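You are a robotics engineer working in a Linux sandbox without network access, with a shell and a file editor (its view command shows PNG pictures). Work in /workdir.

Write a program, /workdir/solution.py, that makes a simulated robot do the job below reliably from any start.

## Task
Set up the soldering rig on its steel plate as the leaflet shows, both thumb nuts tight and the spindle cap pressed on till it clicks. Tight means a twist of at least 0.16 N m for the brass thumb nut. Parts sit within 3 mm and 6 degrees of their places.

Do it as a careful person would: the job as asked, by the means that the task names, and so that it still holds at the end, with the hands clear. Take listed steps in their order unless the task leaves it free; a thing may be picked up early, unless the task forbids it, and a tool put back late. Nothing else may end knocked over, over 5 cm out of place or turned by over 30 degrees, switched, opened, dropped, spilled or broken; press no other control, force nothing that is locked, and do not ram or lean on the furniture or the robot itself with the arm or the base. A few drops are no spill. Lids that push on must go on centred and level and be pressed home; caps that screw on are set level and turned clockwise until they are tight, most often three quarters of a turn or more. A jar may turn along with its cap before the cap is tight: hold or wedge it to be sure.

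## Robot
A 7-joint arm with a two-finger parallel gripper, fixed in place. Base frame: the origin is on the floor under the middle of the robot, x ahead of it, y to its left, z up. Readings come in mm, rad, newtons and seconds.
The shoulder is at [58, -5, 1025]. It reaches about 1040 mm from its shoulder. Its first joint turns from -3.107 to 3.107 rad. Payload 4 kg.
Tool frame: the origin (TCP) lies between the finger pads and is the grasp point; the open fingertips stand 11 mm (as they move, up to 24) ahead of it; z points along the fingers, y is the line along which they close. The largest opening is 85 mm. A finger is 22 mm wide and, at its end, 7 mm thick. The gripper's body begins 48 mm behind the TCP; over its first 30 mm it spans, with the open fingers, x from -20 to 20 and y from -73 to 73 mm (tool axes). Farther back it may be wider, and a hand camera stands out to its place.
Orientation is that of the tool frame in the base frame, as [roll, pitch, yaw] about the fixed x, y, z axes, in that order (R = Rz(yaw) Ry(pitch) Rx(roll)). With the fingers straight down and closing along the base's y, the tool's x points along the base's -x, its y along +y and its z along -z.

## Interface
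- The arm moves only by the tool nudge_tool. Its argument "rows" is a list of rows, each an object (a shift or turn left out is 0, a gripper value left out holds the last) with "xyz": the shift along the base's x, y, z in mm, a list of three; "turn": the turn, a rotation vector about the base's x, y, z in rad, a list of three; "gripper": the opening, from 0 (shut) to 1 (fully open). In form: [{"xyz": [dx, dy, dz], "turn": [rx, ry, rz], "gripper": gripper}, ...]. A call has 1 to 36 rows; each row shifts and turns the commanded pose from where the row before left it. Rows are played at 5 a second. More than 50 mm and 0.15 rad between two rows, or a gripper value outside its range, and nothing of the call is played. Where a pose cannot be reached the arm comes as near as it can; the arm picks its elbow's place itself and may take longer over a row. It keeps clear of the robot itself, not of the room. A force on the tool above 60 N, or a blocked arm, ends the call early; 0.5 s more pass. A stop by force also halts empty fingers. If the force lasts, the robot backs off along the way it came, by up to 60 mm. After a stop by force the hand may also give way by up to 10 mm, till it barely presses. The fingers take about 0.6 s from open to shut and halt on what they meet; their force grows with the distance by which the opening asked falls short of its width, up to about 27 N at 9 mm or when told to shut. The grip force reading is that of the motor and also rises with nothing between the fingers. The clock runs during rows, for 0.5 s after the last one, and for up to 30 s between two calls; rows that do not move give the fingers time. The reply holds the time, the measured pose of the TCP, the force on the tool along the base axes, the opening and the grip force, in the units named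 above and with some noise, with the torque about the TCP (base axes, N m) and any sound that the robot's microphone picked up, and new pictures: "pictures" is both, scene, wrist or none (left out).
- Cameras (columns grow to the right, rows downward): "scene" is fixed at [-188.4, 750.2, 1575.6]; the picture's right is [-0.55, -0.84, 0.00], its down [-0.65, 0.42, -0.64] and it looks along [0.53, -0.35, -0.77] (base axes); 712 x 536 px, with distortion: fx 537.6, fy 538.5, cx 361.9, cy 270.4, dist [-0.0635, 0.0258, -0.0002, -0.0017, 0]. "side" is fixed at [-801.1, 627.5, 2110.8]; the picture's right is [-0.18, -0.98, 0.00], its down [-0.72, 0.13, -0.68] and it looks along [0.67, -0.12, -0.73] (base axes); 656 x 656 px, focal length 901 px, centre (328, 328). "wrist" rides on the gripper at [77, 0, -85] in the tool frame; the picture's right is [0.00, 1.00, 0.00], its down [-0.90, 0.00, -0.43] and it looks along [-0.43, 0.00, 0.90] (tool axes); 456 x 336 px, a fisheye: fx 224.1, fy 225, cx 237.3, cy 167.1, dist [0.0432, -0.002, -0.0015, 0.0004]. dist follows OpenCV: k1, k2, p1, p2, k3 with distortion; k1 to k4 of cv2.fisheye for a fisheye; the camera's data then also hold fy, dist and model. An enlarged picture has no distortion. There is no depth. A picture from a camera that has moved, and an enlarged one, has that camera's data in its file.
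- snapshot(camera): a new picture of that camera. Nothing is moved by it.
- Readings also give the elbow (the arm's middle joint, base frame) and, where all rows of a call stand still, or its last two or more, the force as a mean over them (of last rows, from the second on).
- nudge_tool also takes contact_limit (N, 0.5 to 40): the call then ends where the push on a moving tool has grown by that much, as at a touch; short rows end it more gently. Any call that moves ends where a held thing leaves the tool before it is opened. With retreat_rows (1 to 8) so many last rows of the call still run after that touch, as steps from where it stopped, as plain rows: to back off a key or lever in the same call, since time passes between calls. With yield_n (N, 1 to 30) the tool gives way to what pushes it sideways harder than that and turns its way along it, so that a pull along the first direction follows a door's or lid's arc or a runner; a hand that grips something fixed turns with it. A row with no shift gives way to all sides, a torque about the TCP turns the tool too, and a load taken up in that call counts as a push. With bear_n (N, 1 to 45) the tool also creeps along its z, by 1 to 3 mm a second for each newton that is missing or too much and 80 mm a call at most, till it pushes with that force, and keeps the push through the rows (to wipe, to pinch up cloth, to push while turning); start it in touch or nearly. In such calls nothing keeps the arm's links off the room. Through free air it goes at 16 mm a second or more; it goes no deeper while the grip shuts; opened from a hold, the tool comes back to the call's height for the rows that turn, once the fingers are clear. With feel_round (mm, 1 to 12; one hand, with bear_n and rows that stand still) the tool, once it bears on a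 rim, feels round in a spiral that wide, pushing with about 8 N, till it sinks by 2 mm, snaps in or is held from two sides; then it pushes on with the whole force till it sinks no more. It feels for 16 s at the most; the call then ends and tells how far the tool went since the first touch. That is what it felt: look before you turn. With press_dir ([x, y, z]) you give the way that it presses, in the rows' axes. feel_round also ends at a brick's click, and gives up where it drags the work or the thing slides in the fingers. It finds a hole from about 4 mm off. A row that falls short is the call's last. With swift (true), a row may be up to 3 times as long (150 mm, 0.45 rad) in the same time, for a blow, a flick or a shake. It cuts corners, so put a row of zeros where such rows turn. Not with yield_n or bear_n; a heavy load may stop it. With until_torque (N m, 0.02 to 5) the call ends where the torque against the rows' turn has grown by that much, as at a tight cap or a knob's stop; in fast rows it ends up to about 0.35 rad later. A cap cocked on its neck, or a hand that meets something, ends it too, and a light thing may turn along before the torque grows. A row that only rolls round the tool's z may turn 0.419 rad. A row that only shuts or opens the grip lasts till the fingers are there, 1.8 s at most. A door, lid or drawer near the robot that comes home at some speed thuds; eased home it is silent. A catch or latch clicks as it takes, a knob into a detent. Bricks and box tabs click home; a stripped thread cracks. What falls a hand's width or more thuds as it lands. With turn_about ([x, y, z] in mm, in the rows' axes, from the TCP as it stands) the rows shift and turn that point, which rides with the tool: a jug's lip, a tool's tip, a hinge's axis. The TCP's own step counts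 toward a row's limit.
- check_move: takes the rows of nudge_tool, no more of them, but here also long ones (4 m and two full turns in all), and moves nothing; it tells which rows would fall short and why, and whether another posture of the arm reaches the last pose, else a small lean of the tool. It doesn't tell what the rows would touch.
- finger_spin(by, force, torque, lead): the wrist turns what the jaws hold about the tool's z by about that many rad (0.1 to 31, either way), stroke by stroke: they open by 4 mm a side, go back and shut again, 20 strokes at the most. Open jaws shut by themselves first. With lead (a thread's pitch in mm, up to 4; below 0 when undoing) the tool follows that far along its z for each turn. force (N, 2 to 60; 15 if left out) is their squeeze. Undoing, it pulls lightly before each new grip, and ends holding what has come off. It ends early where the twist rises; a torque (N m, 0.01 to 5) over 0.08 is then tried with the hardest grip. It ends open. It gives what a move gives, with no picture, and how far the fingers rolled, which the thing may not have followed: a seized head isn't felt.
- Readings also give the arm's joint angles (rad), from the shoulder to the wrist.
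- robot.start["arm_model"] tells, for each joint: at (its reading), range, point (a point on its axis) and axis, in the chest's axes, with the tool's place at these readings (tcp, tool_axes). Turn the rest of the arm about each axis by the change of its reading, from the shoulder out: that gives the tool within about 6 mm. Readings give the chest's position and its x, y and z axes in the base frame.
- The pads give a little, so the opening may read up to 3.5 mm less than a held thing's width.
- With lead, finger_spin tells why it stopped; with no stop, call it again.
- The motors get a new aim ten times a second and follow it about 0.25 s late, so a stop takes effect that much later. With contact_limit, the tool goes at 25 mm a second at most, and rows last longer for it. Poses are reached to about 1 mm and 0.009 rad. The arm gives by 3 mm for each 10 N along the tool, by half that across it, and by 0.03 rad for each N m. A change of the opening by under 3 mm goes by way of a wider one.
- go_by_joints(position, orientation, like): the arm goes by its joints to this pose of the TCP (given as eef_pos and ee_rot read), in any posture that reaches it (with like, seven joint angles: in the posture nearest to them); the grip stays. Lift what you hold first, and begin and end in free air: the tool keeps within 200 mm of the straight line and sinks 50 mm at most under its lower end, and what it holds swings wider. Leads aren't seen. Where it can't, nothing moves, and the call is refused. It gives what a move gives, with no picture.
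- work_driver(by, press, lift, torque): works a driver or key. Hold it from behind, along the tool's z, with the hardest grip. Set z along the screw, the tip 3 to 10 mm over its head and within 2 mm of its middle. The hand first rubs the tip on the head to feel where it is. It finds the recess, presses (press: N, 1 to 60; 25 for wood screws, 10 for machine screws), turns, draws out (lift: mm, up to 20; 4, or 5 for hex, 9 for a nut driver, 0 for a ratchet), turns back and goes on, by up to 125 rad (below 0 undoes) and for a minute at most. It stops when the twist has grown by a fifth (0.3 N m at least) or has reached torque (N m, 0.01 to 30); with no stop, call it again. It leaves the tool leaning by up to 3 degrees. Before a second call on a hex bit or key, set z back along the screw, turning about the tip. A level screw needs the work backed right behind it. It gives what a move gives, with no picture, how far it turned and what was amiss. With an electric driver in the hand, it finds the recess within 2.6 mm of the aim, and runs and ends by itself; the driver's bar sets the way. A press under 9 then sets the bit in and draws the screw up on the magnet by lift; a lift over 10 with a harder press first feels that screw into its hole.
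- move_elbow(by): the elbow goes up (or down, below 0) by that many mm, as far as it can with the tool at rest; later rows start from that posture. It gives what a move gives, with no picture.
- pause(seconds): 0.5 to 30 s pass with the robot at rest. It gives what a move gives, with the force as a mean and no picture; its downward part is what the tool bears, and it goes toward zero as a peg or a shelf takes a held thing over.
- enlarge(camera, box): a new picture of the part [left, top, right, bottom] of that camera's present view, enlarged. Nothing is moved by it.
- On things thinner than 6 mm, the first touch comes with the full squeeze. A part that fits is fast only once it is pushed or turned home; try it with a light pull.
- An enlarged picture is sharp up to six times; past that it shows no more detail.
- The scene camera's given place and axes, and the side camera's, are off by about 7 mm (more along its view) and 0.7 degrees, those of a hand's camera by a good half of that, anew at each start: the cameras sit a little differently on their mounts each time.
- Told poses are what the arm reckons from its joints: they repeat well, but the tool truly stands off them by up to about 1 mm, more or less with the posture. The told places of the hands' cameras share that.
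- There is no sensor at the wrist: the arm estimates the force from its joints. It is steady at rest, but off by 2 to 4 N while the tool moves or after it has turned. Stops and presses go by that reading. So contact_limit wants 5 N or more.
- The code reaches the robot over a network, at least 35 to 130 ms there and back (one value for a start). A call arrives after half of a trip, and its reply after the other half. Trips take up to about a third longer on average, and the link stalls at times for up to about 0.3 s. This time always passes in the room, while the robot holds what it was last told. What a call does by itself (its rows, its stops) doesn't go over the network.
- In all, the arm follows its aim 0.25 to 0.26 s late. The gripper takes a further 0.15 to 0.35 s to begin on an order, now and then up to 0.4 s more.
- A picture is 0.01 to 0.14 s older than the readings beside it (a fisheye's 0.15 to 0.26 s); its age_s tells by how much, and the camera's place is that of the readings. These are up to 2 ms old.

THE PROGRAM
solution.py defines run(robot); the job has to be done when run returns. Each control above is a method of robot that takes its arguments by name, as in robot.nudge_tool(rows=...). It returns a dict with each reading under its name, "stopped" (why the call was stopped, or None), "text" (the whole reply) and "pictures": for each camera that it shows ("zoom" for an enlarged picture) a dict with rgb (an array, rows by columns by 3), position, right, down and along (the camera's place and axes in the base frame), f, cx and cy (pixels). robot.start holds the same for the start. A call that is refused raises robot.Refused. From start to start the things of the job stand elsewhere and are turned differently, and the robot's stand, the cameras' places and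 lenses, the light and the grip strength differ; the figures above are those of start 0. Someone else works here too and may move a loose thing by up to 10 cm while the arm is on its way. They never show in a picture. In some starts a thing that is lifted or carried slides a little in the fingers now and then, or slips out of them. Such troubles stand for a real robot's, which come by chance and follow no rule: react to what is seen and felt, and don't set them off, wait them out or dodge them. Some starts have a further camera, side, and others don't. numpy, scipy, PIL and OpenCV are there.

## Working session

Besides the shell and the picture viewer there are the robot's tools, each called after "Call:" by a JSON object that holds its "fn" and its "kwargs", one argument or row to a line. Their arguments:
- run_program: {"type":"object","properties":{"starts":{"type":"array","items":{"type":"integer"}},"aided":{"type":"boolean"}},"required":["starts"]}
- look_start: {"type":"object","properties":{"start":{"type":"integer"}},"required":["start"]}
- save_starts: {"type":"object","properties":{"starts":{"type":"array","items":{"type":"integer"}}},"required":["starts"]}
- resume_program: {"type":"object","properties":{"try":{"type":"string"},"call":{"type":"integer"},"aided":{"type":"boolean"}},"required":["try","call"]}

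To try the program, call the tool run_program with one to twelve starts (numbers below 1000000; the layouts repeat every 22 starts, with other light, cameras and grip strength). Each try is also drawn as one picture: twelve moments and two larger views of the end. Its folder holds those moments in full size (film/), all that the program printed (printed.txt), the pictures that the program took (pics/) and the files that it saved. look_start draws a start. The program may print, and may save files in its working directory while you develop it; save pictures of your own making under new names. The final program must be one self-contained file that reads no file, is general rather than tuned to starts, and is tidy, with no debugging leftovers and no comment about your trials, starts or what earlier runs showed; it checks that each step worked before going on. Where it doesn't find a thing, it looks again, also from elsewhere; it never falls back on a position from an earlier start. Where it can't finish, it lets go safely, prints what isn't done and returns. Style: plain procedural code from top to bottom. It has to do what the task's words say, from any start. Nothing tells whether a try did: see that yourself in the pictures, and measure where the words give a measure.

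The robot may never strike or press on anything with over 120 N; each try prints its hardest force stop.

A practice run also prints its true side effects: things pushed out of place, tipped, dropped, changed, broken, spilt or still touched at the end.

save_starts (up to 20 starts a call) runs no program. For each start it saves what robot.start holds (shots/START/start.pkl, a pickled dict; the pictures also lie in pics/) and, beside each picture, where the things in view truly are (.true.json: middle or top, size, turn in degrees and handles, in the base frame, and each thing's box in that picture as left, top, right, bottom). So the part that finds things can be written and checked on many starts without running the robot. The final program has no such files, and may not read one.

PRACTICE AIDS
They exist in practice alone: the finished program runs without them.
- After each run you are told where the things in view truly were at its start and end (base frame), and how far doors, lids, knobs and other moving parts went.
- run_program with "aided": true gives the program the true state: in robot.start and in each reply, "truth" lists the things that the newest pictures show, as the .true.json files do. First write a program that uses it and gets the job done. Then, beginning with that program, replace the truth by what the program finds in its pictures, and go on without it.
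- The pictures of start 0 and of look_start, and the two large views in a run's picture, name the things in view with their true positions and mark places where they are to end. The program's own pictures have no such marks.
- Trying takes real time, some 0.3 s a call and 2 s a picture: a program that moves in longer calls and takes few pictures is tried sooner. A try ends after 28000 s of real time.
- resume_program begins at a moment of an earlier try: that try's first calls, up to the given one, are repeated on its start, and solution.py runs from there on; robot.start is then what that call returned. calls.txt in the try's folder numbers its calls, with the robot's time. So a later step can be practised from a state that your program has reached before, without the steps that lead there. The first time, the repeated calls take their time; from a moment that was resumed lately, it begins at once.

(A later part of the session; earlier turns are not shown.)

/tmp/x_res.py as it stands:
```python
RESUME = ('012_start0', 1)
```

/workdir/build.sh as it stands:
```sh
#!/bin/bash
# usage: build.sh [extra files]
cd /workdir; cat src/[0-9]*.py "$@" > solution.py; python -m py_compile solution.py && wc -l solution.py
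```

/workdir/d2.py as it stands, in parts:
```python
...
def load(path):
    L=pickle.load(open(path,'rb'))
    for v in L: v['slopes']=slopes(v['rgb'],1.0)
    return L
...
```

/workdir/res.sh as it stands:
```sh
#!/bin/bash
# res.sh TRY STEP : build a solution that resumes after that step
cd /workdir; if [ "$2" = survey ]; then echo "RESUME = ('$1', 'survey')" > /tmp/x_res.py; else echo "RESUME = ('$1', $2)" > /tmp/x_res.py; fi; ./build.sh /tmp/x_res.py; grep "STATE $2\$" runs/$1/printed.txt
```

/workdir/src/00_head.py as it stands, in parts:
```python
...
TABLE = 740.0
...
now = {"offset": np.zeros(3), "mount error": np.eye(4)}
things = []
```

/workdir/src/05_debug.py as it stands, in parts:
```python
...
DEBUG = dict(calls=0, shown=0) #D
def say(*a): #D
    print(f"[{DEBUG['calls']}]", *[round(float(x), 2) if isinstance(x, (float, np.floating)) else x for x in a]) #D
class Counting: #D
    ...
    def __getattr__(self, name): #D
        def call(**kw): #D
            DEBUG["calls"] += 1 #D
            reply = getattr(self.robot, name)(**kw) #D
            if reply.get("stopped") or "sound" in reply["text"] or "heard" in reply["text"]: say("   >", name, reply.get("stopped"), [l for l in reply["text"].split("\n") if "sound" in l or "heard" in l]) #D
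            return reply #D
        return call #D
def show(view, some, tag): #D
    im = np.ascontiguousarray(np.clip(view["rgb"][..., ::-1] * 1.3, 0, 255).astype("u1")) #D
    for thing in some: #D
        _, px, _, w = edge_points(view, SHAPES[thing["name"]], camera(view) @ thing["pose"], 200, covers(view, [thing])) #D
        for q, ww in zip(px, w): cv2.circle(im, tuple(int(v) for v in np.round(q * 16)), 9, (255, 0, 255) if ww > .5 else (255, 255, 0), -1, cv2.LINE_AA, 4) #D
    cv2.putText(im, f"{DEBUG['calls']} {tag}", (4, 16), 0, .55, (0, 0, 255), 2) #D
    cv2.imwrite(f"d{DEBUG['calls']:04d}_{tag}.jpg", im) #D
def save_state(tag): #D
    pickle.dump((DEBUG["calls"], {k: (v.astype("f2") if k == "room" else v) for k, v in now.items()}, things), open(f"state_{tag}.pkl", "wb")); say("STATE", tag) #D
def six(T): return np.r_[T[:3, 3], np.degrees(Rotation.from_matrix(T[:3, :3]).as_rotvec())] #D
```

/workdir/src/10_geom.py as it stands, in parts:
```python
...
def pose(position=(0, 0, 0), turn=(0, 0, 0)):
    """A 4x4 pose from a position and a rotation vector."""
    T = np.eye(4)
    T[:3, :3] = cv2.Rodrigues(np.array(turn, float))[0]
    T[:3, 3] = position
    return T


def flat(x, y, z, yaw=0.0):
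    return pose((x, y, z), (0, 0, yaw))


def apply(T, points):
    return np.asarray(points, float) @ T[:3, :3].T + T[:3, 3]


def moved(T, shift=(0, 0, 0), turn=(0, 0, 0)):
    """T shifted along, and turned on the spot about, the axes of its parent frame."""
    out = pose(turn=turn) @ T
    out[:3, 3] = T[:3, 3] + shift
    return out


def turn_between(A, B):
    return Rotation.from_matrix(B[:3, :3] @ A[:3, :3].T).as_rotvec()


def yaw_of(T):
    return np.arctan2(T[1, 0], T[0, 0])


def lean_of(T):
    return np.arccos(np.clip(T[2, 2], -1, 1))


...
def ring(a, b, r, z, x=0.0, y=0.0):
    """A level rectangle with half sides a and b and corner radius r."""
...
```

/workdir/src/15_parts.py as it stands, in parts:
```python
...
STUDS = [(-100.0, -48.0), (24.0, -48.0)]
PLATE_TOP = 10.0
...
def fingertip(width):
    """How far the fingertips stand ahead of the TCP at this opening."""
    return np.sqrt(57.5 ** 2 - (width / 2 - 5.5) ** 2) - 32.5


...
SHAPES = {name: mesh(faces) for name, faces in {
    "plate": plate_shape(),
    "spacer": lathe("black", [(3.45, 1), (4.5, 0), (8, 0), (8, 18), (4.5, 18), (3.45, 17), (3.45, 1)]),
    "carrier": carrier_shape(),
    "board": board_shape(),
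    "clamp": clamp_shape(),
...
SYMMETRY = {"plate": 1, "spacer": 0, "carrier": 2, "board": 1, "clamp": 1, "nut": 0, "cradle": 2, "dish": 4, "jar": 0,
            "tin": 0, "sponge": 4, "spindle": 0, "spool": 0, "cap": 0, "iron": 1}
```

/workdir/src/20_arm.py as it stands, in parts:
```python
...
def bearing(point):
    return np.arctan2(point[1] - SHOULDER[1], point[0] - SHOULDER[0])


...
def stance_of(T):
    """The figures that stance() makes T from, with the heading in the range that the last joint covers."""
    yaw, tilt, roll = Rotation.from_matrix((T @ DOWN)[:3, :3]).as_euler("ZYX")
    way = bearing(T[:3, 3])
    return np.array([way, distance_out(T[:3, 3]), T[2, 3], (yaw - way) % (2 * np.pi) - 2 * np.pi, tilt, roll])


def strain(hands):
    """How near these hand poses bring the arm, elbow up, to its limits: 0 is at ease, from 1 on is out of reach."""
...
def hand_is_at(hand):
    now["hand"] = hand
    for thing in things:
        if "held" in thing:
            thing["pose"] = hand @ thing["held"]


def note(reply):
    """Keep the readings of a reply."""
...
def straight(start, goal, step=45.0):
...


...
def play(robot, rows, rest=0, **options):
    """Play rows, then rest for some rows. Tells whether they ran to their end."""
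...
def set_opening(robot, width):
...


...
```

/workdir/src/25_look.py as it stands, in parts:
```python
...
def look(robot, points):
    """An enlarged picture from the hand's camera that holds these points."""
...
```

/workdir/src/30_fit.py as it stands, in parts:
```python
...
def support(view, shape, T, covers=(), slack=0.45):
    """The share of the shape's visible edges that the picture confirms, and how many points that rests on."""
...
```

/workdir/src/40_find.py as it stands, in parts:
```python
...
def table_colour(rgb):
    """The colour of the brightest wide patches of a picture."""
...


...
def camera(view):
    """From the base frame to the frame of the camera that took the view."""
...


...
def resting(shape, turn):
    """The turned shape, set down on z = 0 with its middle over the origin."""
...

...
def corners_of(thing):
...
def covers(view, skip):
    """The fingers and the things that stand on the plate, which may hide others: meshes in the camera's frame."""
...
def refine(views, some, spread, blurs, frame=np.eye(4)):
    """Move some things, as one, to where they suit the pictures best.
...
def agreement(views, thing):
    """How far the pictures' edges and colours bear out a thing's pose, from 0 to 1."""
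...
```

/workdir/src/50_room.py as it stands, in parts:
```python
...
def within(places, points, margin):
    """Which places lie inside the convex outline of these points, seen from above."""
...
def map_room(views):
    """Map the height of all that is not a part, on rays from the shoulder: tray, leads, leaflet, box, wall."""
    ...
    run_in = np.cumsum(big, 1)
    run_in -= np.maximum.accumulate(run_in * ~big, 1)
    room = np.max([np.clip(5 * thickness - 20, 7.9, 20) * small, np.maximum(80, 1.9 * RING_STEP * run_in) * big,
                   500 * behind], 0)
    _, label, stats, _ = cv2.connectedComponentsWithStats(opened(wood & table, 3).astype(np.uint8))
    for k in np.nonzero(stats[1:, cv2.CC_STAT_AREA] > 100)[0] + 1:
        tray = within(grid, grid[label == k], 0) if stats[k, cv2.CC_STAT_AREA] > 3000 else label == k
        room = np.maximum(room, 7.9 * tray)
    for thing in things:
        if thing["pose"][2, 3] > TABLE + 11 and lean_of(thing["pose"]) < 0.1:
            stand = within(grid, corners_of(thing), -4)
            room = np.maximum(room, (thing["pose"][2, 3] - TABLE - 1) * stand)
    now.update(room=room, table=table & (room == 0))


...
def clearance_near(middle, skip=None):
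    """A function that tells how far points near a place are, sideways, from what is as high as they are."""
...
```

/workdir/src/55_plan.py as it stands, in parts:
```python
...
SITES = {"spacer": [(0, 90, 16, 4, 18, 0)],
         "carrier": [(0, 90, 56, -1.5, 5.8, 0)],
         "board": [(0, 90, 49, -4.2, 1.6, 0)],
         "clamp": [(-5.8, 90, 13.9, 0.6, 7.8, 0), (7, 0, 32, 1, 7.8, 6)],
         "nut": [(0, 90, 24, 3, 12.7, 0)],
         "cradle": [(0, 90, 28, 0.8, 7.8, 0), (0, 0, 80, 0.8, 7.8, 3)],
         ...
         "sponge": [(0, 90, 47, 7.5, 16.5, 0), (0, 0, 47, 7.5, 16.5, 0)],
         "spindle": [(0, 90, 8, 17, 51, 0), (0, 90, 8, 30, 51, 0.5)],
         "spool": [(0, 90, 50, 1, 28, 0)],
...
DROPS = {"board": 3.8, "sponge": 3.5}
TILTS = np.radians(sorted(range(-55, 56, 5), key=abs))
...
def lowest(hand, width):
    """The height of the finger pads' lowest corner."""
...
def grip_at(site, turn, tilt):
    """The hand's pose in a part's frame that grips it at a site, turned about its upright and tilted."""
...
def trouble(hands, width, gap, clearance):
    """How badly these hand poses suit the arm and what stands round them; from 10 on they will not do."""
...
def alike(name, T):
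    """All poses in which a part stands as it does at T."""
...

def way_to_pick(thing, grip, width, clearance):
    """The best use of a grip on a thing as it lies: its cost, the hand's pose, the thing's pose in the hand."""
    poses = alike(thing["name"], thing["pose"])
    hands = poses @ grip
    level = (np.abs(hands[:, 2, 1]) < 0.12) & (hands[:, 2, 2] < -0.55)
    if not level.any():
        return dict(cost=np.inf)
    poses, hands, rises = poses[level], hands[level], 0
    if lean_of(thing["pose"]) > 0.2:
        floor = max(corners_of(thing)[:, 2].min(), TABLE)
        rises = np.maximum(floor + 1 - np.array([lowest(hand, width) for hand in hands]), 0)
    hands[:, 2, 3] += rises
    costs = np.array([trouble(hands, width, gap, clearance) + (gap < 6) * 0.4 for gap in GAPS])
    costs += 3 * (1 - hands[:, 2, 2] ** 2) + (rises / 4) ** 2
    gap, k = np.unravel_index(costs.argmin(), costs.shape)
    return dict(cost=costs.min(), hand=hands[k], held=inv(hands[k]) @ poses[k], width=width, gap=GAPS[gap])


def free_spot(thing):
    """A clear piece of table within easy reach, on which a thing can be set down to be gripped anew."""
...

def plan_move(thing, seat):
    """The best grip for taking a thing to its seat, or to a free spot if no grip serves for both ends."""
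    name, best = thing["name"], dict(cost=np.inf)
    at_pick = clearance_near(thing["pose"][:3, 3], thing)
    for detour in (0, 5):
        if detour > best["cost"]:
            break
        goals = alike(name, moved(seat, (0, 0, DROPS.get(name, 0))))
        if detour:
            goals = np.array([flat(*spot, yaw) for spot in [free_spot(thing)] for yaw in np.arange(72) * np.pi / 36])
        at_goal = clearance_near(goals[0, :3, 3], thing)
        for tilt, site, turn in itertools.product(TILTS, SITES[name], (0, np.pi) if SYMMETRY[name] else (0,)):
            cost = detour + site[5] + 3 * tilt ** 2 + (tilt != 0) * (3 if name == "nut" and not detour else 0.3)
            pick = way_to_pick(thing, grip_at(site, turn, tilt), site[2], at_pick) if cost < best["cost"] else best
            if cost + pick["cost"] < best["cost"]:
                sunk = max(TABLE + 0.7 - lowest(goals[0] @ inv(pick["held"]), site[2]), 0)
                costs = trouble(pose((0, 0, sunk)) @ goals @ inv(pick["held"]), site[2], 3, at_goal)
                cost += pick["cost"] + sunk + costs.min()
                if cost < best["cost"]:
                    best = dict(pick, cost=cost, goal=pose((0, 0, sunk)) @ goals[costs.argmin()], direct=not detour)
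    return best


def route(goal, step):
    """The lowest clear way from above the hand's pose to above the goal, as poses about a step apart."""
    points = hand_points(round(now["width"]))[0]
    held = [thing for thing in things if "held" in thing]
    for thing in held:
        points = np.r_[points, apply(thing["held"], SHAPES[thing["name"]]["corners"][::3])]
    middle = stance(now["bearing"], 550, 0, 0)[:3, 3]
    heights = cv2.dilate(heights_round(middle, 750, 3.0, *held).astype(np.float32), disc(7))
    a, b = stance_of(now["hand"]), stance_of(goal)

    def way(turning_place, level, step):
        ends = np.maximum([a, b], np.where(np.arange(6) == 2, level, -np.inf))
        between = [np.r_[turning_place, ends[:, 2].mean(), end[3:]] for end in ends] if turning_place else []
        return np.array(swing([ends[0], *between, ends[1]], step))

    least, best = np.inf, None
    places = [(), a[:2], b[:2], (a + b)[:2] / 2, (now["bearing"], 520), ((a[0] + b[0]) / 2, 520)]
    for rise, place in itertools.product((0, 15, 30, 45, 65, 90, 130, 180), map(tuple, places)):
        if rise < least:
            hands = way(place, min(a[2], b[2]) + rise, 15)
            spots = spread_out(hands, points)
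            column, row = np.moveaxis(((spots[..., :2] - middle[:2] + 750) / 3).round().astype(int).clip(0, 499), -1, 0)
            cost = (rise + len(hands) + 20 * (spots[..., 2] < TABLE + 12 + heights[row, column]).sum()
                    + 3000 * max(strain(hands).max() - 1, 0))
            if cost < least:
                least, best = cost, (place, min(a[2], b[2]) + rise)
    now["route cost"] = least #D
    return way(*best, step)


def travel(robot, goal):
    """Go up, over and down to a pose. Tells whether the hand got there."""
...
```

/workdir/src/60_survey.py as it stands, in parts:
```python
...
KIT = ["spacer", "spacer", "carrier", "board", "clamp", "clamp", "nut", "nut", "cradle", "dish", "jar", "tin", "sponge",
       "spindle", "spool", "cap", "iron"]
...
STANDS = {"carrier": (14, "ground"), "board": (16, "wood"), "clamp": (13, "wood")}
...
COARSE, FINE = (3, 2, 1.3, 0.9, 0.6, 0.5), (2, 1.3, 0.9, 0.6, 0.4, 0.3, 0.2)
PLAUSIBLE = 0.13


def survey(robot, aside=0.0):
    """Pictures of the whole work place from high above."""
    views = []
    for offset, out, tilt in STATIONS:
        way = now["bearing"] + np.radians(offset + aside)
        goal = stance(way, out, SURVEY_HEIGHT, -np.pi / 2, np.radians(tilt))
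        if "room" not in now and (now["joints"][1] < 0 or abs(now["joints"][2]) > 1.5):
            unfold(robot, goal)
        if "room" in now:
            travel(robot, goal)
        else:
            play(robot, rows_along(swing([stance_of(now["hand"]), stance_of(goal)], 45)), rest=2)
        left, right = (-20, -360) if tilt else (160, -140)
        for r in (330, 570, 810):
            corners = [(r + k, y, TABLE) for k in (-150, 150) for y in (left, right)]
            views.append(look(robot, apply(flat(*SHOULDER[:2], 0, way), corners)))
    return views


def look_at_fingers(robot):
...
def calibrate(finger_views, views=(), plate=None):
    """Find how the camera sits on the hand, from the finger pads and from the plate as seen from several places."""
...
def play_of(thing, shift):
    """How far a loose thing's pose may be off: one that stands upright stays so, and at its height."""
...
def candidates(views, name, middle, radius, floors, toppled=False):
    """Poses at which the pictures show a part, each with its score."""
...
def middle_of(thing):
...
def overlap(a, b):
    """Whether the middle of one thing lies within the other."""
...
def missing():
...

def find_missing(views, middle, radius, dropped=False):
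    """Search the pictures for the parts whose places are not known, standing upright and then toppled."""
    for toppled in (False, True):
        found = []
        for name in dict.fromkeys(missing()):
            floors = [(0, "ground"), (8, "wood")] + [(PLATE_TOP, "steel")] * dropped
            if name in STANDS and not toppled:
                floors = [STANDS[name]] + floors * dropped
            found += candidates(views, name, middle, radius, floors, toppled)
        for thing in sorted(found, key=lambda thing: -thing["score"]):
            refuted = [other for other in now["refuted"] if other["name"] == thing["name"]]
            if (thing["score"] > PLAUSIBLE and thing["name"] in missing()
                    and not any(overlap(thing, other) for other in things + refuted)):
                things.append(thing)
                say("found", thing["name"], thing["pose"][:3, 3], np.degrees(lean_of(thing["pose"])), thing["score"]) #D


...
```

```bash
cd /workdir; python -c "
import json
d=json.load(open('shots/0/pics/000_scene.true.json'))
print(type(d), d if not isinstance(d,(list,dict)) else '')
for t in (d if isinstance(d,list) else d.get('things',d)): print(t)
" | cut -c1-330; tail -5 runs/018_start0/calls.txt | cut -c1-200; ls runs/018_start0
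```

```text
<class 'dict'> 
{'name': 'steel base plate', 'centre': [410.0, 453.0, 765.0], 'size': [240.0, 176.0, 51.0], 'yaw': -45.0, 'tilt': 0, 'foot_top_z': [740.0, 791.0], 'box': [268, 231, 383, 340]}
{'name': 'green carrier plate', 'centre': [311.0, 327.0, 758.0], 'size': [150.0, 56.0, 9.0], 'yaw': -48.0, 'tilt': 0, 'foot_top_z': [754.0, 763.0], 'box': [387, 253, 432, 319]}
{'name': 'blue repair board', 'centre': [249.0, 610.0, 758.0], 'size': [92.0, 49.0, 3.0], 'yaw': -45.0, 'tilt': 0, 'foot_top_z': [756.0, 759.0], 'box': [276, 353, 319, 406]}
{'name': 'black spacer', 'centre': [202.0, 718.0, 749.0], 'size': [16.0, 16.0, 18.0], 'yaw': 55.0, 'tilt': 0, 'foot_top_z': [740.0, 758.0], 'box': [248, 428, 260, 442]}
{'name': 'red toe clamp', 'centre': [177.0, 593.0, 757.0], 'size': [32.0, 14.0, 8.0], 'yaw': -45.0, 'tilt': 0, 'foot_top_z': [753.0, 761.0], 'box': [321, 396, 334, 417]}
{'name': 'black spacer', 'centre': [172.0, 677.0, 749.0], 'size': [16.0, 16.0, 18.0], 'yaw': 147.0, 'tilt': 0, 'foot_top_z': [740.0, 758.0], 'box': [279, 430, 291, 444]}
{'name': 'red toe clamp', 'centre': [228.0, 542.0, 757.0], 'size': [32.0, 14.0, 8.0], 'yaw': -45.0, 'tilt': 0, 'foot_top_z': [753.0, 761.0], 'box': [332, 359, 344, 378]}
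{'name': 'reel spindle', 'centre': [208.0, 385.0, 767.0], 'size': [16.0, 16.0, 54.0], 'yaw': 151.0, 'tilt': 0, 'foot_top_z': [740.0, 794.0], 'box': [413, 322, 423, 342]}
{'name': 'blue solder spool', 'centre': [445.0, 182.0, 754.0], 'size': [50.0, 48.0, 28.0], 'yaw': 123.0, 'tilt': 0, 'foot_top_z': [740.0, 768.0], 'box': [416, 203, 439, 228]}
{'name': 'square steel dish', 'centre': [341.0, 680.0, 746.0], 'size': [54.0, 54.0, 13.0], 'yaw': 35.0, 'tilt': 0, 'foot_top_z': [740.0, 753.0], 'box': [217, 344, 258, 381]}
{'name': 'yellow tip sponge', 'centre': [119.0, 643.0, 749.0], 'size': [47.0, 47.0, 18.0], 'yaw': -147.0, 'tilt': 0, 'foot_top_z': [740.0, 758.0], 'box': [300, 433, 339, 474]}
{'name': 'brass wool tin', 'centre': [697.0, 263.0, 755.0], 'size': [46.0, 46.0, 31.0], 'yaw': 23.0, 'tilt': 0, 'foot_top_z': [740.0, 771.0], 'box': [326, 156, 345, 176]}
{'name': 'shut flux jar', 'centre': [626.0, 308.0, 760.0], 'size': [34.0, 34.0, 40.0], 'yaw': 31.0, 'tilt': 0, 'foot_top_z': [740.0, 780.0], 'box': [326, 176, 342, 199]}
{'name': 'grey iron cradle', 'centre': [742.0, 358.0, 757.0], 'size': [80.0, 28.0, 35.0], 'yaw': -106.0, 'tilt': 0, 'foot_top_z': [740.0, 775.0], 'box': [273, 156, 310, 181]}
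{'name': 'cordless iron', 'centre': [551.0, 158.0, 749.0], 'size': [181.0, 19.0, 19.0], 'yaw': 32.0, 'tilt': 0, 'foot_top_z': [740.0, 759.0], 'box': [370, 171, 443, 197]}
{'name': 'brass thumb nut', 'centre': [526.0, 291.0, 746.0], 'size': [24.0, 23.0, 13.0], 'yaw': 174.0, 'tilt': 0, 'foot_top_z': [740.0, 753.0], 'box': [359, 209, 370, 220]}
298 832.3 s nudge_tool
299 833.7 s nudge_tool
300 835.2 s nudge_tool
301 837.4 s nudge_tool
302 839.7 s nudge_tool
calls.txt
film
film.png
pics
printed.txt
solution.py
```

```bash
cd /workdir; cat > x_exp.py <<'EOF'


def run(robot):
    robot = Counting(robot)
    DEBUG["calls"], n_, t_ = pickle.load(open("/workdir/runs/017_start0/state_6.pkl", "rb")); now.update(n_); things[:] = t_
    now["room"] = now["room"].astype(float); note(robot.start)
    nut = min([t for t in things if t["name"] == "nut"], key=lambda t: norm((t["pose"] - now["hand"])[:2, 3]))
    hand = now["hand"].copy(); hand[:3, 3] = nut["pose"][:3, 3] + [0, 0, 1 + 3 + fingertip(24)]
    def truth(tag):
        r = robot.snapshot(camera="wrist")
        print(tag, [(t["yaw"], t["centre"], t["foot_top_z"]) for t in r["truth"] if "nut" in t["name"]], "hand yaw", round(np.degrees(yaw_of(now["hand"])), 1), "w", now["width"], "tz", now["torque"][2])
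        return r
    r = truth("start"); print([t for t in r["truth"] if "nut" in t["name"]], [k for k in r])
    play(robot, straight(now["hand"], hand, 10), rest=2)
    for torque in (0.16, 0.22, 0.22, 0.3, 0.3, 0.4, 0.5, 0.7, 1.0):
        r = note(robot.finger_spin(by=3, lead=1, torque=torque, force=15))
        print(torque, [l for l in r["text"].split("\n") if l.split(":")[0] not in ("eef_pos", "ee_rot", "ft_force", "mean force", "ft_torque", "width", "gripper_force", "joint angles", "elbow", "chest position", "chest axes")])
        truth("   ")
    play(robot, straight(now["hand"], moved(now["hand"], (0, 0, 50)), 10), rest=2)
    print([k for k in r])
EOF
./build.sh x_exp.py
```

```text
1358 solution.py
```

Call:
{"fn": "resume_program", "kwargs": {
  "try": "017_start0",
  "call": 199,
  "aided": true
}}

```text
start 0: the program ran to its end; ended at 707 s after 21 calls; force stops 0; side effects: none; picture: runs/019_start0/film.png
truly, at the start (base frame, mm): steel base plate middle [410.0, 453.0, 765.0], turned -45.0 degrees; green carrier plate middle [311.0, 327.0, 758.0], turned -48.0 degrees; blue repair board middle [249.0, 610.0, 758.0], turned -45.0 degrees; black spacer middle [202.0, 718.0, 749.0], turned 55.0 degrees; red toe clamp middle [177.0, 593.0, 757.0], turned -45.0 degrees; black spacer middle [172.0, 677.0, 749.0], turned 147.0 degrees; red toe clamp middle [228.0, 542.0, 757.0], turned -45.0 degrees; reel spindle middle [208.0, 385.0, 767.0], turned 151.0 degrees; blue solder spool middle [445.0, 182.0, 754.0], turned 123.0 degrees; square steel dish middle [341.0, 680.0, 746.0], turned 35.0 degrees; yellow tip sponge middle [119.0, 643.0, 749.0], turned -147.0 degrees; brass wool tin middle [697.0, 263.0, 755.0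], turned 23.0 degrees; shut flux jar middle [626.0, 308.0, 760.0], turned 31.0 degrees; grey iron cradle middle [742.0, 358.0, 757.0], turned -106.0 degrees; cordless iron middle [551.0, 158.0, 749.0], turned 32.0 degrees; brass thumb nut middle [526.0, 291.0, 746.0], turned 174.0 degrees
truly, at the end (base frame, mm): steel base plate middle [410.0, 453.0, 765.0], turned -45.0 degrees; green carrier plate middle [348.0, 446.0, 773.0], turned 135.0 degrees; blue repair board middle [349.0, 446.0, 777.0], turned -45.0 degrees; black spacer middle [305.0, 489.0, 760.0], turned 111.0 degrees; red toe clamp middle [310.0, 483.0, 779.0], turned 135.0 degrees; black spacer middle [393.0, 402.0, 760.0], turned 102.0 degrees; red toe clamp middle [387.0, 407.0, 779.0], turned -45.0 degrees; reel spindle middle [208.0, 385.0, 767.0], turned 151.0 degrees; blue solder spool middle [445.0, 182.0, 754.0], turned 123.0 degrees; square steel dish middle [341.0, 680.0, 746.0], turned 35.0 degrees; yellow tip sponge middle [119.0, 643.0, 749.0], turned -147.0 degrees; brass wool tin middle [697.0, 263.0, 755.0], turned 23.0 degrees; shut flux jar middle [626.0, 308.0, 760.0], turned 31.0 degrees; grey iron cradle middle [742.0, 358.0, 757.0], turned -106.0 degrees; cordless iron middle [551.0, 158.0, 749.0], turned 32.0 degrees; brass thumb nut middle [305.0, 489.0, 789.0], turned 6.0 degrees
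9.0], 'size': [24.0, 23.0, 13.0], 'yaw': 18.0, 'tilt': 0, 'foot_top_z': [783.0, 796.0]}] ['stopped', 'text', 'taken', 'truth', 'pictures']
[202]    > finger_spin the twist at the wrist rose to the torque asked for []
0.16 ['clock: 524.9', 'fingers rolled: 0.017', 'strokes: 2', 'stopped: the twist at the wrist rose to the torque asked for']
    [(18.0, [305.0, 489.0, 789.0], [783.0, 796.0])] hand yaw 3.4 w 36.0 tz 0.16
[204]    > finger_spin the twist at the wrist rose to the torque asked for []
0.22 ['clock: 538.2', 'fingers rolled: 0.384', 'strokes: 2', 'stopped: the twist at the wrist rose to the torque asked for']
    [(15.0, [305.0, 489.0, 789.0], [783.0, 796.0])] hand yaw -21.4 w 36.0 tz 0.19
[206]    > finger_spin the twist at the wrist rose to the torque asked for []
0.22 ['clock: 549.6', 'fingers rolled: 0.035', 'strokes: 2', 'stopped: the twist at the wrist rose to the torque asked for']
    [(14.0, [305.0, 489.0, 789.0], [783.0, 796.0])] hand yaw -23.7 w 35.2 tz 0.12
[208]    > finger_spin the twist at the wrist rose to the torque asked for []
0.3 ['clock: 584.2', 'fingers rolled: 2.409', 'strokes: 5', 'stopped: the twist at the wrist rose to the torque asked for']
    [(12.0, [305.0, 489.0, 789.0], [783.0, 796.0])] hand yaw 10.2 w 35.2 tz 0.16
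[210]    > finger_spin the twist at the wrist rose to the torque asked for []
0.3 ['clock: 610.1', 'fingers rolled: 1.85', 'strokes: 4', 'stopped: the twist at the wrist rose to the torque asked for']
    [(10.0, [305.0, 489.0, 789.0], [783.0, 796.0])] hand yaw -64.1 w 35.2 tz 0.2
0.4 ['clock: 630.4', 'fingers rolled: 3.002', 'strokes: 2']
    [(9.0, [305.0, 489.0, 789.0], [783.0, 796.0])] hand yaw -115.7 w 34.8 tz 0.07
[214]    > finger_spin it turns too hard, or the strokes slip, at about 0.38 N m []
0.5 ['clock: 656.4', 'fingers rolled: 1.309', 'strokes: 3', 'stopped: it turns too hard, or the strokes slip, at about 0.38 N m']
    [(8.0, [305.0, 489.0, 789.0], [783.0, 796.0])] hand yaw -112.6 w 36.9 tz 0.06
0.7 ['clock: 680.8', 'fingers rolled: 3.002', 'strokes: 3']
    [(7.0, [305.0, 489.0, 789.0], [783.0, 796.0])] hand yaw -105.0 w 36.4 tz 0.22
1.0 ['clock: 704.4', 'fingers rolled: 3.002', 'strokes: 3']
    [(6.0, [305.0, 489.0, 789.0], [783.0, 796.0])] hand yaw -97.1 w 35.2 tz 0.15
['stopped', 'text', 'clock', 'eef_pos', 'ee_rot', 'ft_force', 'mean force', 'ft_torque', 'width', 'gripper_force', 'joint angles', 'elbow', 'chest position', 'chest axes', 'fingers rolled', 'strokes', 'truth', 'pictures']
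```

```bash
cd /workdir; cp -r src src_v1; python - <<'EOF'
import re
def sub(path, old, new):
    s = open(path).read()
    assert s.count(old) == 1, (path, old[:60], s.count(old))
    open(path, "w").write(s.replace(old, new))

# ---- debug helpers
sub("src/05_debug.py", '''            if reply.get("stopped") or''', '''            if reply.get("truth"): DEBUG["truth"] = reply["truth"] #D
            extra = [l for l in reply["text"].split("\\n") if l.split(":")[0] not in KNOWN_LINES] if name not in ("enlarge", "snapshot", "check_move") else [] #D
            if extra: say("   +", name, extra) #D
            if reply.get("stopped") or''')
sub("src/05_debug.py", '''if reply.get("stopped") or "sound" in reply["text"] or "heard" in reply["text"]: say("   >", name, reply.get("stopped"), [l for l in reply["text"].split("\\n") if "sound" in l or "heard" in l]) #D''',
    '''if reply.get("stopped"): say("   >", name, reply.get("stopped")[:70]) #D''')
open("src/05_debug.py", "a").write('''KNOWN_LINES = ("clock", "eef_pos", "ee_rot", "ft_force", "mean force", "ft_torque", "width", "gripper_force", "joint angles", "elbow", "chest position", "chest axes", "joints allow a turn about the tool's z of", "stopped", "fingers rolled", "strokes", "truth") #D
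TRUE_NAMES = dict(plate="base plate", spacer="spacer", carrier="carrier", board="board", clamp="clamp", nut="nut", cradle="cradle", dish="dish", jar="jar", tin="wool tin", sponge="sponge", spindle="reel spindle", spool="spool", cap="cap", iron="cordless") #D
def true_error(thing): #D
    same = [t for t in DEBUG.get("truth", []) if TRUE_NAMES[thing["name"]] in t["name"]] #D
    if not same: return "" #D
    t = min(same, key=lambda t: norm(t["centre"] - middle_of(thing))) #D
    return f"TRUE d={np.round(t['centre'] - middle_of(thing), 1)} tilt={t['tilt']}/{np.degrees(lean_of(thing['pose'])):.0f}" #D
''')

# ---- room: stands are remembered
sub("src/50_room.py", '''    for thing in things:
        if thing["pose"][2, 3] > TABLE + 11 and lean_of(thing["pose"]) < 0.1:
            stand = within(grid, corners_of(thing), -4)
            room = np.maximum(room, (thing["pose"][2, 3] - TABLE - 1) * stand)
''', '''    for corners in now["stands"]:
        room = np.maximum(room, (corners[:, 2].min() - TABLE - 1) * within(grid, corners, -4))
''')

# ---- planning
sub("src/55_plan.py", '''[(0, 90, 8, 17, 51, 0), (0, 90, 8, 30, 51, 0.5)]''', '''[(0, 90, 8, 30, 51, 0)]''')
sub("src/55_plan.py", '''def way_to_pick(thing, grip, width, clearance):
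    """The best use of a grip on a thing as it lies: its cost, the hand's pose, the thing's pose in the hand."""
    poses = alike(thing["name"], thing["pose"])
''', '''def way_to_pick(thing, grip, width, clearance):
    """The best use of a grip on a thing as it lies: its cost, the hand's pose, the thing's pose in the hand."""
    poses = alike(thing["name"], thing["pose"])
    if thing["name"] in ("spacer", "spool"):
        poses = np.r_[poses, poses @ pose((0, 0, SHAPES[thing["name"]]["corners"][:, 2].max()), (np.pi, 0, 0))]
''')
s = open("src/55_plan.py").read()
a, b = s.index("def plan_move"), s.index("def route")
s = s[:a] + '''def spare_places(thing, turn=np.eye(4)):
    """The poses in which a thing, turned so, can be set down on a free spot."""
    spot, rest = free_spot(thing), resting(SHAPES[thing["name"]], turn)
    return np.array([flat(*spot, yaw) @ rest for yaw in np.arange(72) * np.pi / 36])


def way_to_put(goals, held, width, clearance):
    """The best of these goals for a thing that is held so: its cost and the goal, raised where the fingers need it."""
    hands = goals @ inv(held)
    if hands[0, 2, 2] > -0.55:
        return np.inf, None
    raised = max(TABLE + 0.7 - lowest(hands[0], width), 0)
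    costs = trouble(pose((0, 0, raised)) @ hands, width, 3, clearance)
    return costs.min() + raised, pose((0, 0, raised)) @ goals[costs.argmin()]


def plan_move(thing, seat):
    """The best grip for taking a thing to its seat; or, if none serves for both ends, to a free spot on the table."""
    name, best = thing["name"], dict(cost=np.inf)
    at_pick = clearance_near(thing["pose"][:3, 3], thing)
    upright = lean_of(thing["pose"]) < 0.2
    for detour in (0, 5):
        if detour > best["cost"] or (detour and best["cost"] < 40 and thing.get("set aside")):
            break
        goals = spare_places(thing) if detour else alike(name, moved(seat, (0, 0, DROPS.get(name, 0))))
        at_goal = clearance_near(goals[0, :3, 3], thing)
        dislike_of_tilt = 0.3
        if name == "nut" and not detour:
            dislike_of_tilt = 20 if strain(goals @ grip_at(SITES[name][0], 0, 0)).min() < 1 or not upright else 1
        for tilt, site, turn in itertools.product(TILTS, SITES[name], (0, np.pi) if SYMMETRY[name] else (0,)):
            cost = detour + site[5] + 3 * tilt ** 2 + (tilt != 0) * dislike_of_tilt
            pick = way_to_pick(thing, grip_at(site, turn, tilt), site[2], at_pick) if cost < best["cost"] else best
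            if cost + pick["cost"] < best["cost"]:
                more, goal = way_to_put(goals, pick["held"], site[2], at_goal)
                if cost + pick["cost"] + more < best["cost"]:
                    best = dict(pick, cost=cost + pick["cost"] + more, goal=goal, direct=not detour)
    return best


''' + s[b:]
open("src/55_plan.py", "w").write(s)

# ---- survey
s = open("src/60_survey.py").read()
a = s.index("def find_missing")
s = s[:a] + '''def loose():
    return [thing for thing in things[1:] if "seat" not in thing and "held" not in thing]


def rig():
    return things[:1] + [thing for thing in things if "seat" in thing]


def forget(thing):
    things[:] = [other for other in things if other is not thing]


def find_missing(views, middle, radius, least, names=KIT):
    """Search the pictures for the parts whose places are not known, standing upright and then toppled."""
    found, first_look = [], "room" not in now
    for toppled in (False, True):
        for name in dict.fromkeys(name for name in missing() if name in names):
            floors = [(0, "ground"), (8, "wood")] + [(PLATE_TOP, "steel")] * (not first_look)
            if name in STANDS and not toppled:
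                floors = [STANDS[name]] + floors * (not first_look)
            for thing in candidates(views, name, middle, radius, floors, toppled):
                doubts = sum(norm(middle_of(thing) - middle_of(other)) < 6 for other in now["refuted"])
                found.append((thing["score"] * (0.7 if toppled else 1) * 0.5 ** doubts, thing))
        for merit, thing in sorted(found, key=lambda pair: -pair[0]):
            if (merit > (least if toppled else 0.2) and thing["name"] in missing()
                    and not any(overlap(thing, other) for other in things)):
                things.append(thing)
                say("found", thing["name"], thing["pose"][:3, 3], np.degrees(lean_of(thing["pose"])), thing["score"], true_error(thing)) #D


def best_plate(views, middle, radius):
    found = candidates(views, "plate", middle, radius, [(0, "ground")])
    return max(found, key=lambda thing: thing["score"], default=None)


def get_bearings(robot):
    """Find the plate, the parts and what else stands on the table. Tells whether the plate was found."""
    scene = robot.start["pictures"]["scene"]
    middle = scene["position"] + scene["along"] * (TABLE - scene["position"][2]) / scene["along"][2]
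    now.update(bearing=bearing(middle), refuted=[], lens=robot.start["pictures"]["wrist"])
    for aside in ASIDES:
        views = survey(robot, aside)
        now["white"] = np.median([table_colour(view["rgb"]) for view in views], 0)
        finger_views = look_at_fingers(robot)
        calibrate(finger_views)
        plate = best_plate(views, middle, 300)
        if plate:
            calibrate(finger_views, views, plate)
            say("plate", plate["pose"][:3, 3], np.degrees(yaw_of(plate["pose"])), plate["score"], agreement(views, plate)) #D
            if agreement(views, plate) > PLAUSIBLE:
                things.append(plate)
                find_missing(views, plate["pose"][:3, 3], 560, WORTH_A_LOOK)
                now["stands"] = [corners_of(thing) for thing in loose()
                                 if thing["name"] in STANDS and lean_of(thing["pose"]) < 0.1]
                map_room(views)
                return True
    return False


def rig_support(views):
    """The share of the rig's edges that the pictures confirm."""
    shares, counts = np.transpose([
        support(view, SHAPES[thing["name"]], camera(view) @ thing["pose"], covers(view, [thing]), 0.7)
        for view in views for thing in rig()])
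    return shares @ counts / (counts.sum() + 20)


def look_round(robot):
    """Survey the table again: follow the plate if it was moved, and search for the parts that are not where they were."""
    now["surveys"] = now.get("surveys", 0) + 1
    views = survey(robot, ASIDES[now["surveys"] % len(ASIDES)])
    refine(views, rig(), (3, 3, 0.3, 0, 0, 0.02), COARSE)
    say("look round", rig_support(views)) #D
    if rig_support(views) < 0.3:
        plate = best_plate(views, things[0]["pose"][:3, 3], 150)
        if plate and plate["score"] > agreement(views, things[0]):
            change = plate["pose"] @ inv(things[0]["pose"])
            for thing in rig():
                thing["pose"] = change @ thing["pose"]
    for thing in loose():
        refine(views, [thing], play_of(thing, 1), COARSE[2:])
        if agreement(views, thing) < WORTH_A_LOOK:
            say("  gone", thing["name"], agreement(views, thing)) #D
            forget(thing)
    find_missing(views, things[0]["pose"][:3, 3], 600, WORTH_A_LOOK)
    map_room(views)


'''
s = s.replace('''PLAUSIBLE = 0.13
''', '''ASIDES = (0, 6, -8, 25)
# Scores from which a part counts as seen, and from which a place is worth a closer look.
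PLAUSIBLE, WORTH_A_LOOK = 0.13, 0.05
''').replace("def survey(robot, aside=0.0):", "def survey(robot, aside):")
open("src/60_survey.py", "w").write(s)
EOF
cat > src/70_handle.py <<'EOF'
# ---------------------------------------------------------------- picking up and putting down

def look_at(robot, thing, margin):
    corners = corners_of(thing)
    return look(robot, (corners + margin * ring(1, 1, 1, 0)[::4, None]).reshape(-1, 3))


def top_of(thing):
    return corners_of(thing)[:, 2].max()


def close_to(A, B, shift, turn):
    return norm((A - B)[:3, 3]) < shift and norm(turn_between(A, B)) < turn


def lift(robot, rise):
    return play(robot, straight(now["hand"], moved(now["hand"], (0, 0, rise)), 12), rest=2)


def beside(hover):
    """A pose above and beside this one, for a second view."""
    poses = np.array([moved(hover, 70 * way + [0, 0, 50]) for way in ring(1, 1, 1, 0)[::3]])
    sideways = np.abs((poses - hover)[:, :3, 3] @ hover[:3, 1]) / 70
    return poses[(trouble(poses, now["width"], 0, clearance_near(hover[:3, 3])) - sideways).argmin()]


def inspect(robot, thing, plan):
    """Look closely at a thing from two sides, ending above it. Tells whether it lies as the plan took it to."""
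    before = thing["pose"]
    hover = moved(plan["hand"], (0, 0, top_of(thing) - lowest(plan["hand"], plan["width"]) + 20))
    set_opening(robot, plan["width"] + 2 * plan["gap"])
    views = []
    for goal in (beside(hover), hover):
        arrived = travel(robot, goal)
        views.append(look_at(robot, thing, 14))
    refine(views, [thing], play_of(thing, 3), (4, 3) + FINE)
    say("  two views", six(thing["pose"] @ inv(before))[3:], (thing["pose"] - before)[:3, 3], "z", thing["pose"][2, 3] - TABLE, agreement(views[:1], thing)) #D
    refine(views[1:], [thing], play_of(thing, 1) * np.array([1, 1, 0.1, 0.2, 0.2, 1]), FINE[2:])
    score = agreement(views[1:], thing)
    say("  near view", (thing["pose"] - before)[:3, 3], score, np.array(thing["why"]), true_error(thing)); show(views[1], [thing], "pick_" + thing["name"]) #D
    if score < PLAUSIBLE:
        forget(thing)
        find_missing([views[0], look_at(robot, thing, 60)], before[:3, 3], 70, PLAUSIBLE, [thing["name"]])
        now["refuted"].append(thing)
        return False
    return arrived and close_to(before, thing["pose"], 5, 0.06)


def grip(robot, thing, plan, hand):
    """Go down to a thing, grip it and lift it. Tells whether the fingers found it."""
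    rise = now["hand"][2, 3] - hand[2, 3]
    play(robot, straight(now["hand"], moved(hand, (0, 0, rise - 15))), rest=1)
    play(robot, straight(now["hand"], hand, 3), contact_limit=8)
    say("  down", six(inv(hand) @ now["hand"]), now["force"]) #D
    if now["hand"][2, 3] < hand[2, 3] + 2.5:
        play(robot, [dict(gripper=0)], rest=2)
        say("  gripped", now["width"], plan["width"], six(inv(hand) @ now["hand"]), now["force"]) #D
        if -4.5 < now["width"] - plan["width"] < 2.5:
            shift = (inv(now["hand"]) @ hand @ plan["held"] - plan["held"])[:3, 3] * [1, 0, 1]
            thing.update(held=moved(plan["held"], shift), width=now["width"])
        else:
            set_opening(robot, plan["width"] + 2 * plan["gap"])
    lift(robot, rise)
    return "held" in thing


def still_held(robot, thing):
    """Check that a thing is still in the hand, and find how it lies there."""
    play(robot, [], rest=2)
    if now["width"] < thing["width"] - 4:
        say("  LOST", now["width"]) #D
        forget(thing)
        return False
    view = look_at(robot, thing, 10)
    say("  as gripped", now["width"] - thing["width"], true_error(thing)) #D
    trials = []
    for spread, blurs in (((0.5, 0.1, 0.25, 0.005, 0.02, 0.005), FINE[2:]), ((5, 0.1, 5, 0.005, 0.3, 0.005), (6, 4, 3) + FINE)):
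        thing["pose"] = now["hand"] @ thing["held"]
        refine([view], [thing], spread, blurs, now["hand"])
        trials.append((support(view, SHAPES[thing["name"]], camera(view) @ thing["pose"], covers(view, [thing]))[0],
                       inv(now["hand"]) @ thing["pose"]))
        say("  in hand", (trials[-1][1] - thing["held"])[:3, 3], np.degrees(turn_between(thing["held"], trials[-1][1]))[1], trials[-1][0], agreement([view], thing), true_error(thing)) #D
    thing["held"] = trials[int(trials[1][0] > trials[0][0] + 0.2)][1]
    hand_is_at(now["hand"])
    show(view, [thing], "hand_" + thing["name"]) #D
    return True


def carry(robot, thing, goal):
    """Take a held thing to a pose. Tells whether it is still in the hand."""
    for _ in range(3):
        travel(robot, goal @ inv(thing["held"]))
        if not still_held(robot, thing):
            return False
        if close_to(thing["pose"], goal, 3, 0.05):
            break
    return True


def find_rig(robot, spot):
    """Find the plate and what stands on it anew, from where the hand is. Tells whether it is there."""
    view = look(robot, spot + ring(100, 100, 100, 0))
    before = things[0]["pose"] #D
    refine([view], rig(), (2, 2, 0.5, 0.001, 0.001, 0.003), FINE)
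    say("  rig", (things[0]["pose"] - before)[:3, 3], np.degrees(turn_between(before, things[0]["pose"])), rig_support([view]), true_error(things[0])); show(view, rig() + [t for t in things if "held" in t], "rig") #D
    return rig_support([view]) > 0.25


def lower(robot, thing, goal, depth):
    """Bring a held thing from above to a pose, by feel for the last part. Tells whether it got there."""
    hand = goal @ inv(thing["held"])
    for rise in (depth + 6, depth + 2.5):
        play(robot, straight(now["hand"], moved(hand, (0, 0, rise))), rest=1)
    say("  aim", (now["hand"] - hand)[:3, 3], now["force"]) #D
    play(robot, straight(now["hand"], moved(hand, (0, 0, -1.5)), 2.5), contact_limit=9)
    say("  lowered", (now["hand"] - hand)[:3, 3], now["force"]) #D
    for reach in (2, 2, 3.5):
        if now["hand"][2, 3] > hand[2, 3] + 1.5 and now["width"] > thing["width"] - 4:
            play(robot, [], rest=10, bear_n=10, feel_round=reach, press_dir=[0, 0, -1])
            say("  FELT", (now["hand"] - hand)[:3, 3], now["force"]) #D
    return now["hand"][2, 3] < hand[2, 3] + 1.5


def let_go(robot, thing):
    set_opening(robot, thing["width"] + 7)
    del thing["held"]
    lift(robot, top_of(thing) - lowest(now["hand"], now["width"]) + 25)


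def set_aside(robot, thing, goal=None):
    """Put a held thing down on a free spot of the table."""
    if goal is None:
        goals = spare_places(thing)
        goal = way_to_put(goals, thing["held"], thing["width"], clearance_near(goals[0, :3, 3], thing))[1]
    if carry(robot, thing, moved(goal, (0, 0, 20))):
        hand = goal @ inv(thing["held"])
        play(robot, straight(now["hand"], moved(hand, (0, 0, 8))), rest=1)
        play(robot, straight(now["hand"], moved(hand, (0, 0, -1)), 1.5), contact_limit=6)
        let_go(robot, thing)
        thing["pose"] = moved(goal, (0, 0, TABLE - apply(goal, SHAPES[thing["name"]]["corners"])[:, 2].min()))
        thing["set aside"] = True


EOF
cat > src/80_job.py <<'EOF'
# ---------------------------------------------------------------- the job

# The leaflet's steps: the part, what it goes on, its seat there, and from how high above that it is guided.
STEPS = [("spacer", "plate", flat(*STUDS[0], 10), 41), ("spacer", "plate", flat(*STUDS[1], 10), 41),
         ("carrier", "plate", flat(-38, -48, 28), 23),
         ("board", "carrier", flat(0, 0, 5.8), 4),
         ("clamp", "plate", flat(*STUDS[0], 33.8), 17), ("clamp", "plate", flat(*STUDS[1], 33.8, np.pi), 17),
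         ("nut", "plate", flat(*STUDS[0], 47.4), 4), ("nut", "plate", flat(*STUDS[1], 47.4), 4),
         ("cradle", "plate", flat(38, 72, 10), 8), ("dish", "plate", flat(-84, 22, 10), 4),
         ("jar", "plate", flat(62, 22, 10), 7), ("tin", "plate", flat(-8, 22, 10), 7),
         ("sponge", "plate", flat(-84, 22, 11.9), 11),
         ("spindle", "plate", flat(86, -44, 14.1), 11),
         ("spool", "spindle", flat(0, 0, 13.4), 41),
         ("cap", "spindle", flat(0, 0, 47), 7),
         ("iron", "plate", flat(2.8, 72, 35.9, np.pi), 12)]
THREAD = 5.0


def tighten(robot, thing):
    """Run a held nut down its stud until it is tight. Tells whether it is."""
    start = now["hand"][2, 3]
    for _ in range(5):
        reply = note(robot.finger_spin(by=20, lead=1, torque=0.24, force=15))
        say("  spun", reply["fingers rolled"], now["hand"][2, 3] - start) #D
        if reply["stopped"] and now["hand"][2, 3] < start - 1.5:
            return True
    return False


def press_home(robot, thing):
    start = now["hand"][2, 3]
    for limit in (15, 25, 35):
        play(robot, straight(now["hand"], moved(now["hand"], (0, 0, -15)), 1), contact_limit=limit)
        say("  pressed", now["hand"][2, 3] - start, now["force"]) #D
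        if "click" in now["text"]:
            return True
    return False


def sits_right(robot, thing):
    """Look at a thing that was just put on its seat. Tells whether it is there."""
    find_rig(robot, thing["pose"][:3, 3])
    before = thing["pose"]
    view = look_at(robot, thing, 10)
    refine([view], [thing], (1, 1, 0.3, 0.01, 0.01, 0.03 * (SYMMETRY[thing["name"]] > 0)), FINE)
    say("  placed", (thing["pose"] - before)[:3, 3], np.degrees(turn_between(before, thing["pose"])), agreement([view], thing), np.array(thing["why"]), true_error(thing)); show(view, [thing], "placed_" + thing["name"]) #D
    return agreement([view], thing) > 0.1 and close_to(before, thing["pose"], 2.5, 0.08)


def mount(robot, thing, base, seat, depth):
    """Take a held thing to its seat on a base, fix it there and let go. Tells whether that worked."""
    name = thing["name"]
    for _ in range(3):
        goals = alike(name, moved(base["pose"] @ seat, (0, 0, DROPS.get(name, 0))))
        cost, goal = way_to_put(goals, thing["held"], thing["width"], clearance_near(goals[0, :3, 3], thing))
        if cost > 60:
            break
        relative = inv(base["pose"]) @ goal
        if not carry(robot, thing, moved(goal, (0, 0, depth + 12))):
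            return False
        if not find_rig(robot, goal[:3, 3]):
            look_round(robot)
            continue
        goal = base["pose"] @ relative
        save_state(f"hover{DEBUG['calls']}") if name in ("nut", "cap") else None #D
        if lower(robot, thing, goal, depth):
            fixed = tighten(robot, thing) if name == "nut" else press_home(robot, thing) if name == "cap" else True
            let_go(robot, thing)
            sunk = {"nut": THREAD, "cap": 4}.get(name, DROPS.get(name, 0))
            thing.update(pose=moved(goal, (0, 0, -sunk)), seat=seat)
            if fixed and sits_right(robot, thing):
                return True
            forget(thing)
            return False
        lift(robot, depth + 12)
    set_aside(robot, thing)
    return False


def do_step(robot, name, base_name, seat, depth):
    """Carry out one step of the leaflet, trying anew where something goes wrong. Tells whether it is done."""
    base = next(thing for thing in rig() if thing["name"] == base_name)
    if base_name == "carrier":
        base["pose"] = min(alike("carrier", base["pose"]), key=lambda T: norm(turn_between(T, things[0]["pose"])))
    for _ in range(10):
        choice = [thing for thing in loose() if thing["name"] == name]
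        if not choice:
            look_round(robot)
            continue
        thing = min(choice, key=lambda thing: lean_of(thing["pose"]))
        before, plan = thing["pose"], plan_move(thing, base["pose"] @ seat)
        if plan["cost"] == np.inf:
            return False
        say(name, "cost", plan["cost"], plan["direct"], "gap", plan["gap"], "pick", np.degrees(stance_of(plan["hand"])[3:]), "place", np.degrees(stance_of(plan["goal"] @ inv(plan["held"]))[3:])) #D
        if not (inspect(robot, thing, plan) and grip(robot, thing, plan, thing["pose"] @ inv(before) @ plan["hand"])
                and still_held(robot, thing)):
            continue
        if not plan["direct"]:
            set_aside(robot, thing, plan["goal"])
        elif mount(robot, thing, base, seat, depth):
            return True
    return False


def run(robot):
    robot = Counting(robot) #D
    first = 0 #D
    try: #D
        if "RESUME" in globals(): #D
            DEBUG["calls"], n_, t_ = pickle.load(open("/workdir/runs/%s/state_%s.pkl" % RESUME, "rb")); now.update(n_); things[:] = t_ #D
            now["room"] = now["room"].astype(float); first = RESUME[1] + 1 if RESUME[1] != "survey" else 0; note(robot.start); now.setdefault("stands", []) #D
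        else: #D
            note(robot.start)
            get_bearings(robot)
            save_state("survey") #D
        for k, step in enumerate(STEPS):
            if k < first: continue #D
            if not do_step(robot, *step):
                print("Not done:", step[0])
                break
            save_state(k) #D
        else:
            print("ALL DONE", time.process_time()) #D
    except Exception: #D
        import traceback; print(traceback.format_exc()) #D
    print(" " * 2500) #D
EOF
./res.sh 017_start0 12
```

```text
1496 solution.py
[346] STATE 12
```

Call:
{"fn": "resume_program", "kwargs": {
  "try": "017_start0",
  "call": 346,
  "aided": true
}}

```text
start 0: the program ran to its end; ended at 1248 s after 144 calls; force stops 0; side effects: none; picture: runs/020_start0/film.png
truly, at the start (base frame, mm): steel base plate middle [410.0, 453.0, 765.0], turned -45.0 degrees; green carrier plate middle [311.0, 327.0, 758.0], turned -48.0 degrees; blue repair board middle [249.0, 610.0, 758.0], turned -45.0 degrees; black spacer middle [202.0, 718.0, 749.0], turned 55.0 degrees; red toe clamp middle [177.0, 593.0, 757.0], turned -45.0 degrees; black spacer middle [172.0, 677.0, 749.0], turned 147.0 degrees; red toe clamp middle [228.0, 542.0, 757.0], turned -45.0 degrees; reel spindle middle [208.0, 385.0, 767.0], turned 151.0 degrees; blue solder spool middle [445.0, 182.0, 754.0], turned 123.0 degrees; square steel dish middle [341.0, 680.0, 746.0], turned 35.0 degrees; yellow tip sponge middle [119.0, 643.0, 749.0], turned -147.0 degrees; brass wool tin middle [697.0, 263.0, 755.0], turned 23.0 degrees; shut flux jar middle [626.0, 308.0, 760.0], turned 31.0 degrees; grey iron cradle middle [742.0, 358.0, 757.0], turned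 -106.0 degrees; cordless iron middle [551.0, 158.0, 749.0], turned 32.0 degrees; brass thumb nut middle [526.0, 291.0, 746.0], turned 174.0 degrees
truly, at the end (base frame, mm): steel base plate middle [410.0, 453.0, 765.0], turned -45.0 degrees; green carrier plate middle [349.0, 446.0, 773.0], turned 135.0 degrees; blue repair board middle [349.0, 446.0, 777.0], turned -45.0 degrees; red toe clamp middle [310.0, 484.0, 779.0], turned 135.0 degrees; red toe clamp middle [388.0, 407.0, 779.0], turned -45.0 degrees; reel spindle middle [440.0, 361.0, 781.0], turned 105.0 degrees; blue solder spool middle [440.0, 362.0, 782.0], turned -2.0 degrees; square steel dish middle [367.0, 528.0, 757.0], turned 45.0 degrees; yellow tip sponge middle [366.0, 528.0, 763.0], turned -46.0 degrees; brass wool tin middle [420.0, 474.0, 766.0], turned -53.0 degrees; shut flux jar middle [469.0, 425.0, 771.0], turned -80.0 degrees; grey iron cradle middle [488.0, 477.0, 768.0], turned -45.0 degrees; cordless iron middle [551.0, 158.0, 749.0], turned 32.0 degrees; brass thumb nut middle [305.0, 489.0, 789.0], turned 18.0 degrees; brass thumb nut middle [393.0, 402.0, 789.0], turned -33.0 degrees; black spindle cap middle [440.0, 361.0, 807.0], turned -108.0 degrees
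```

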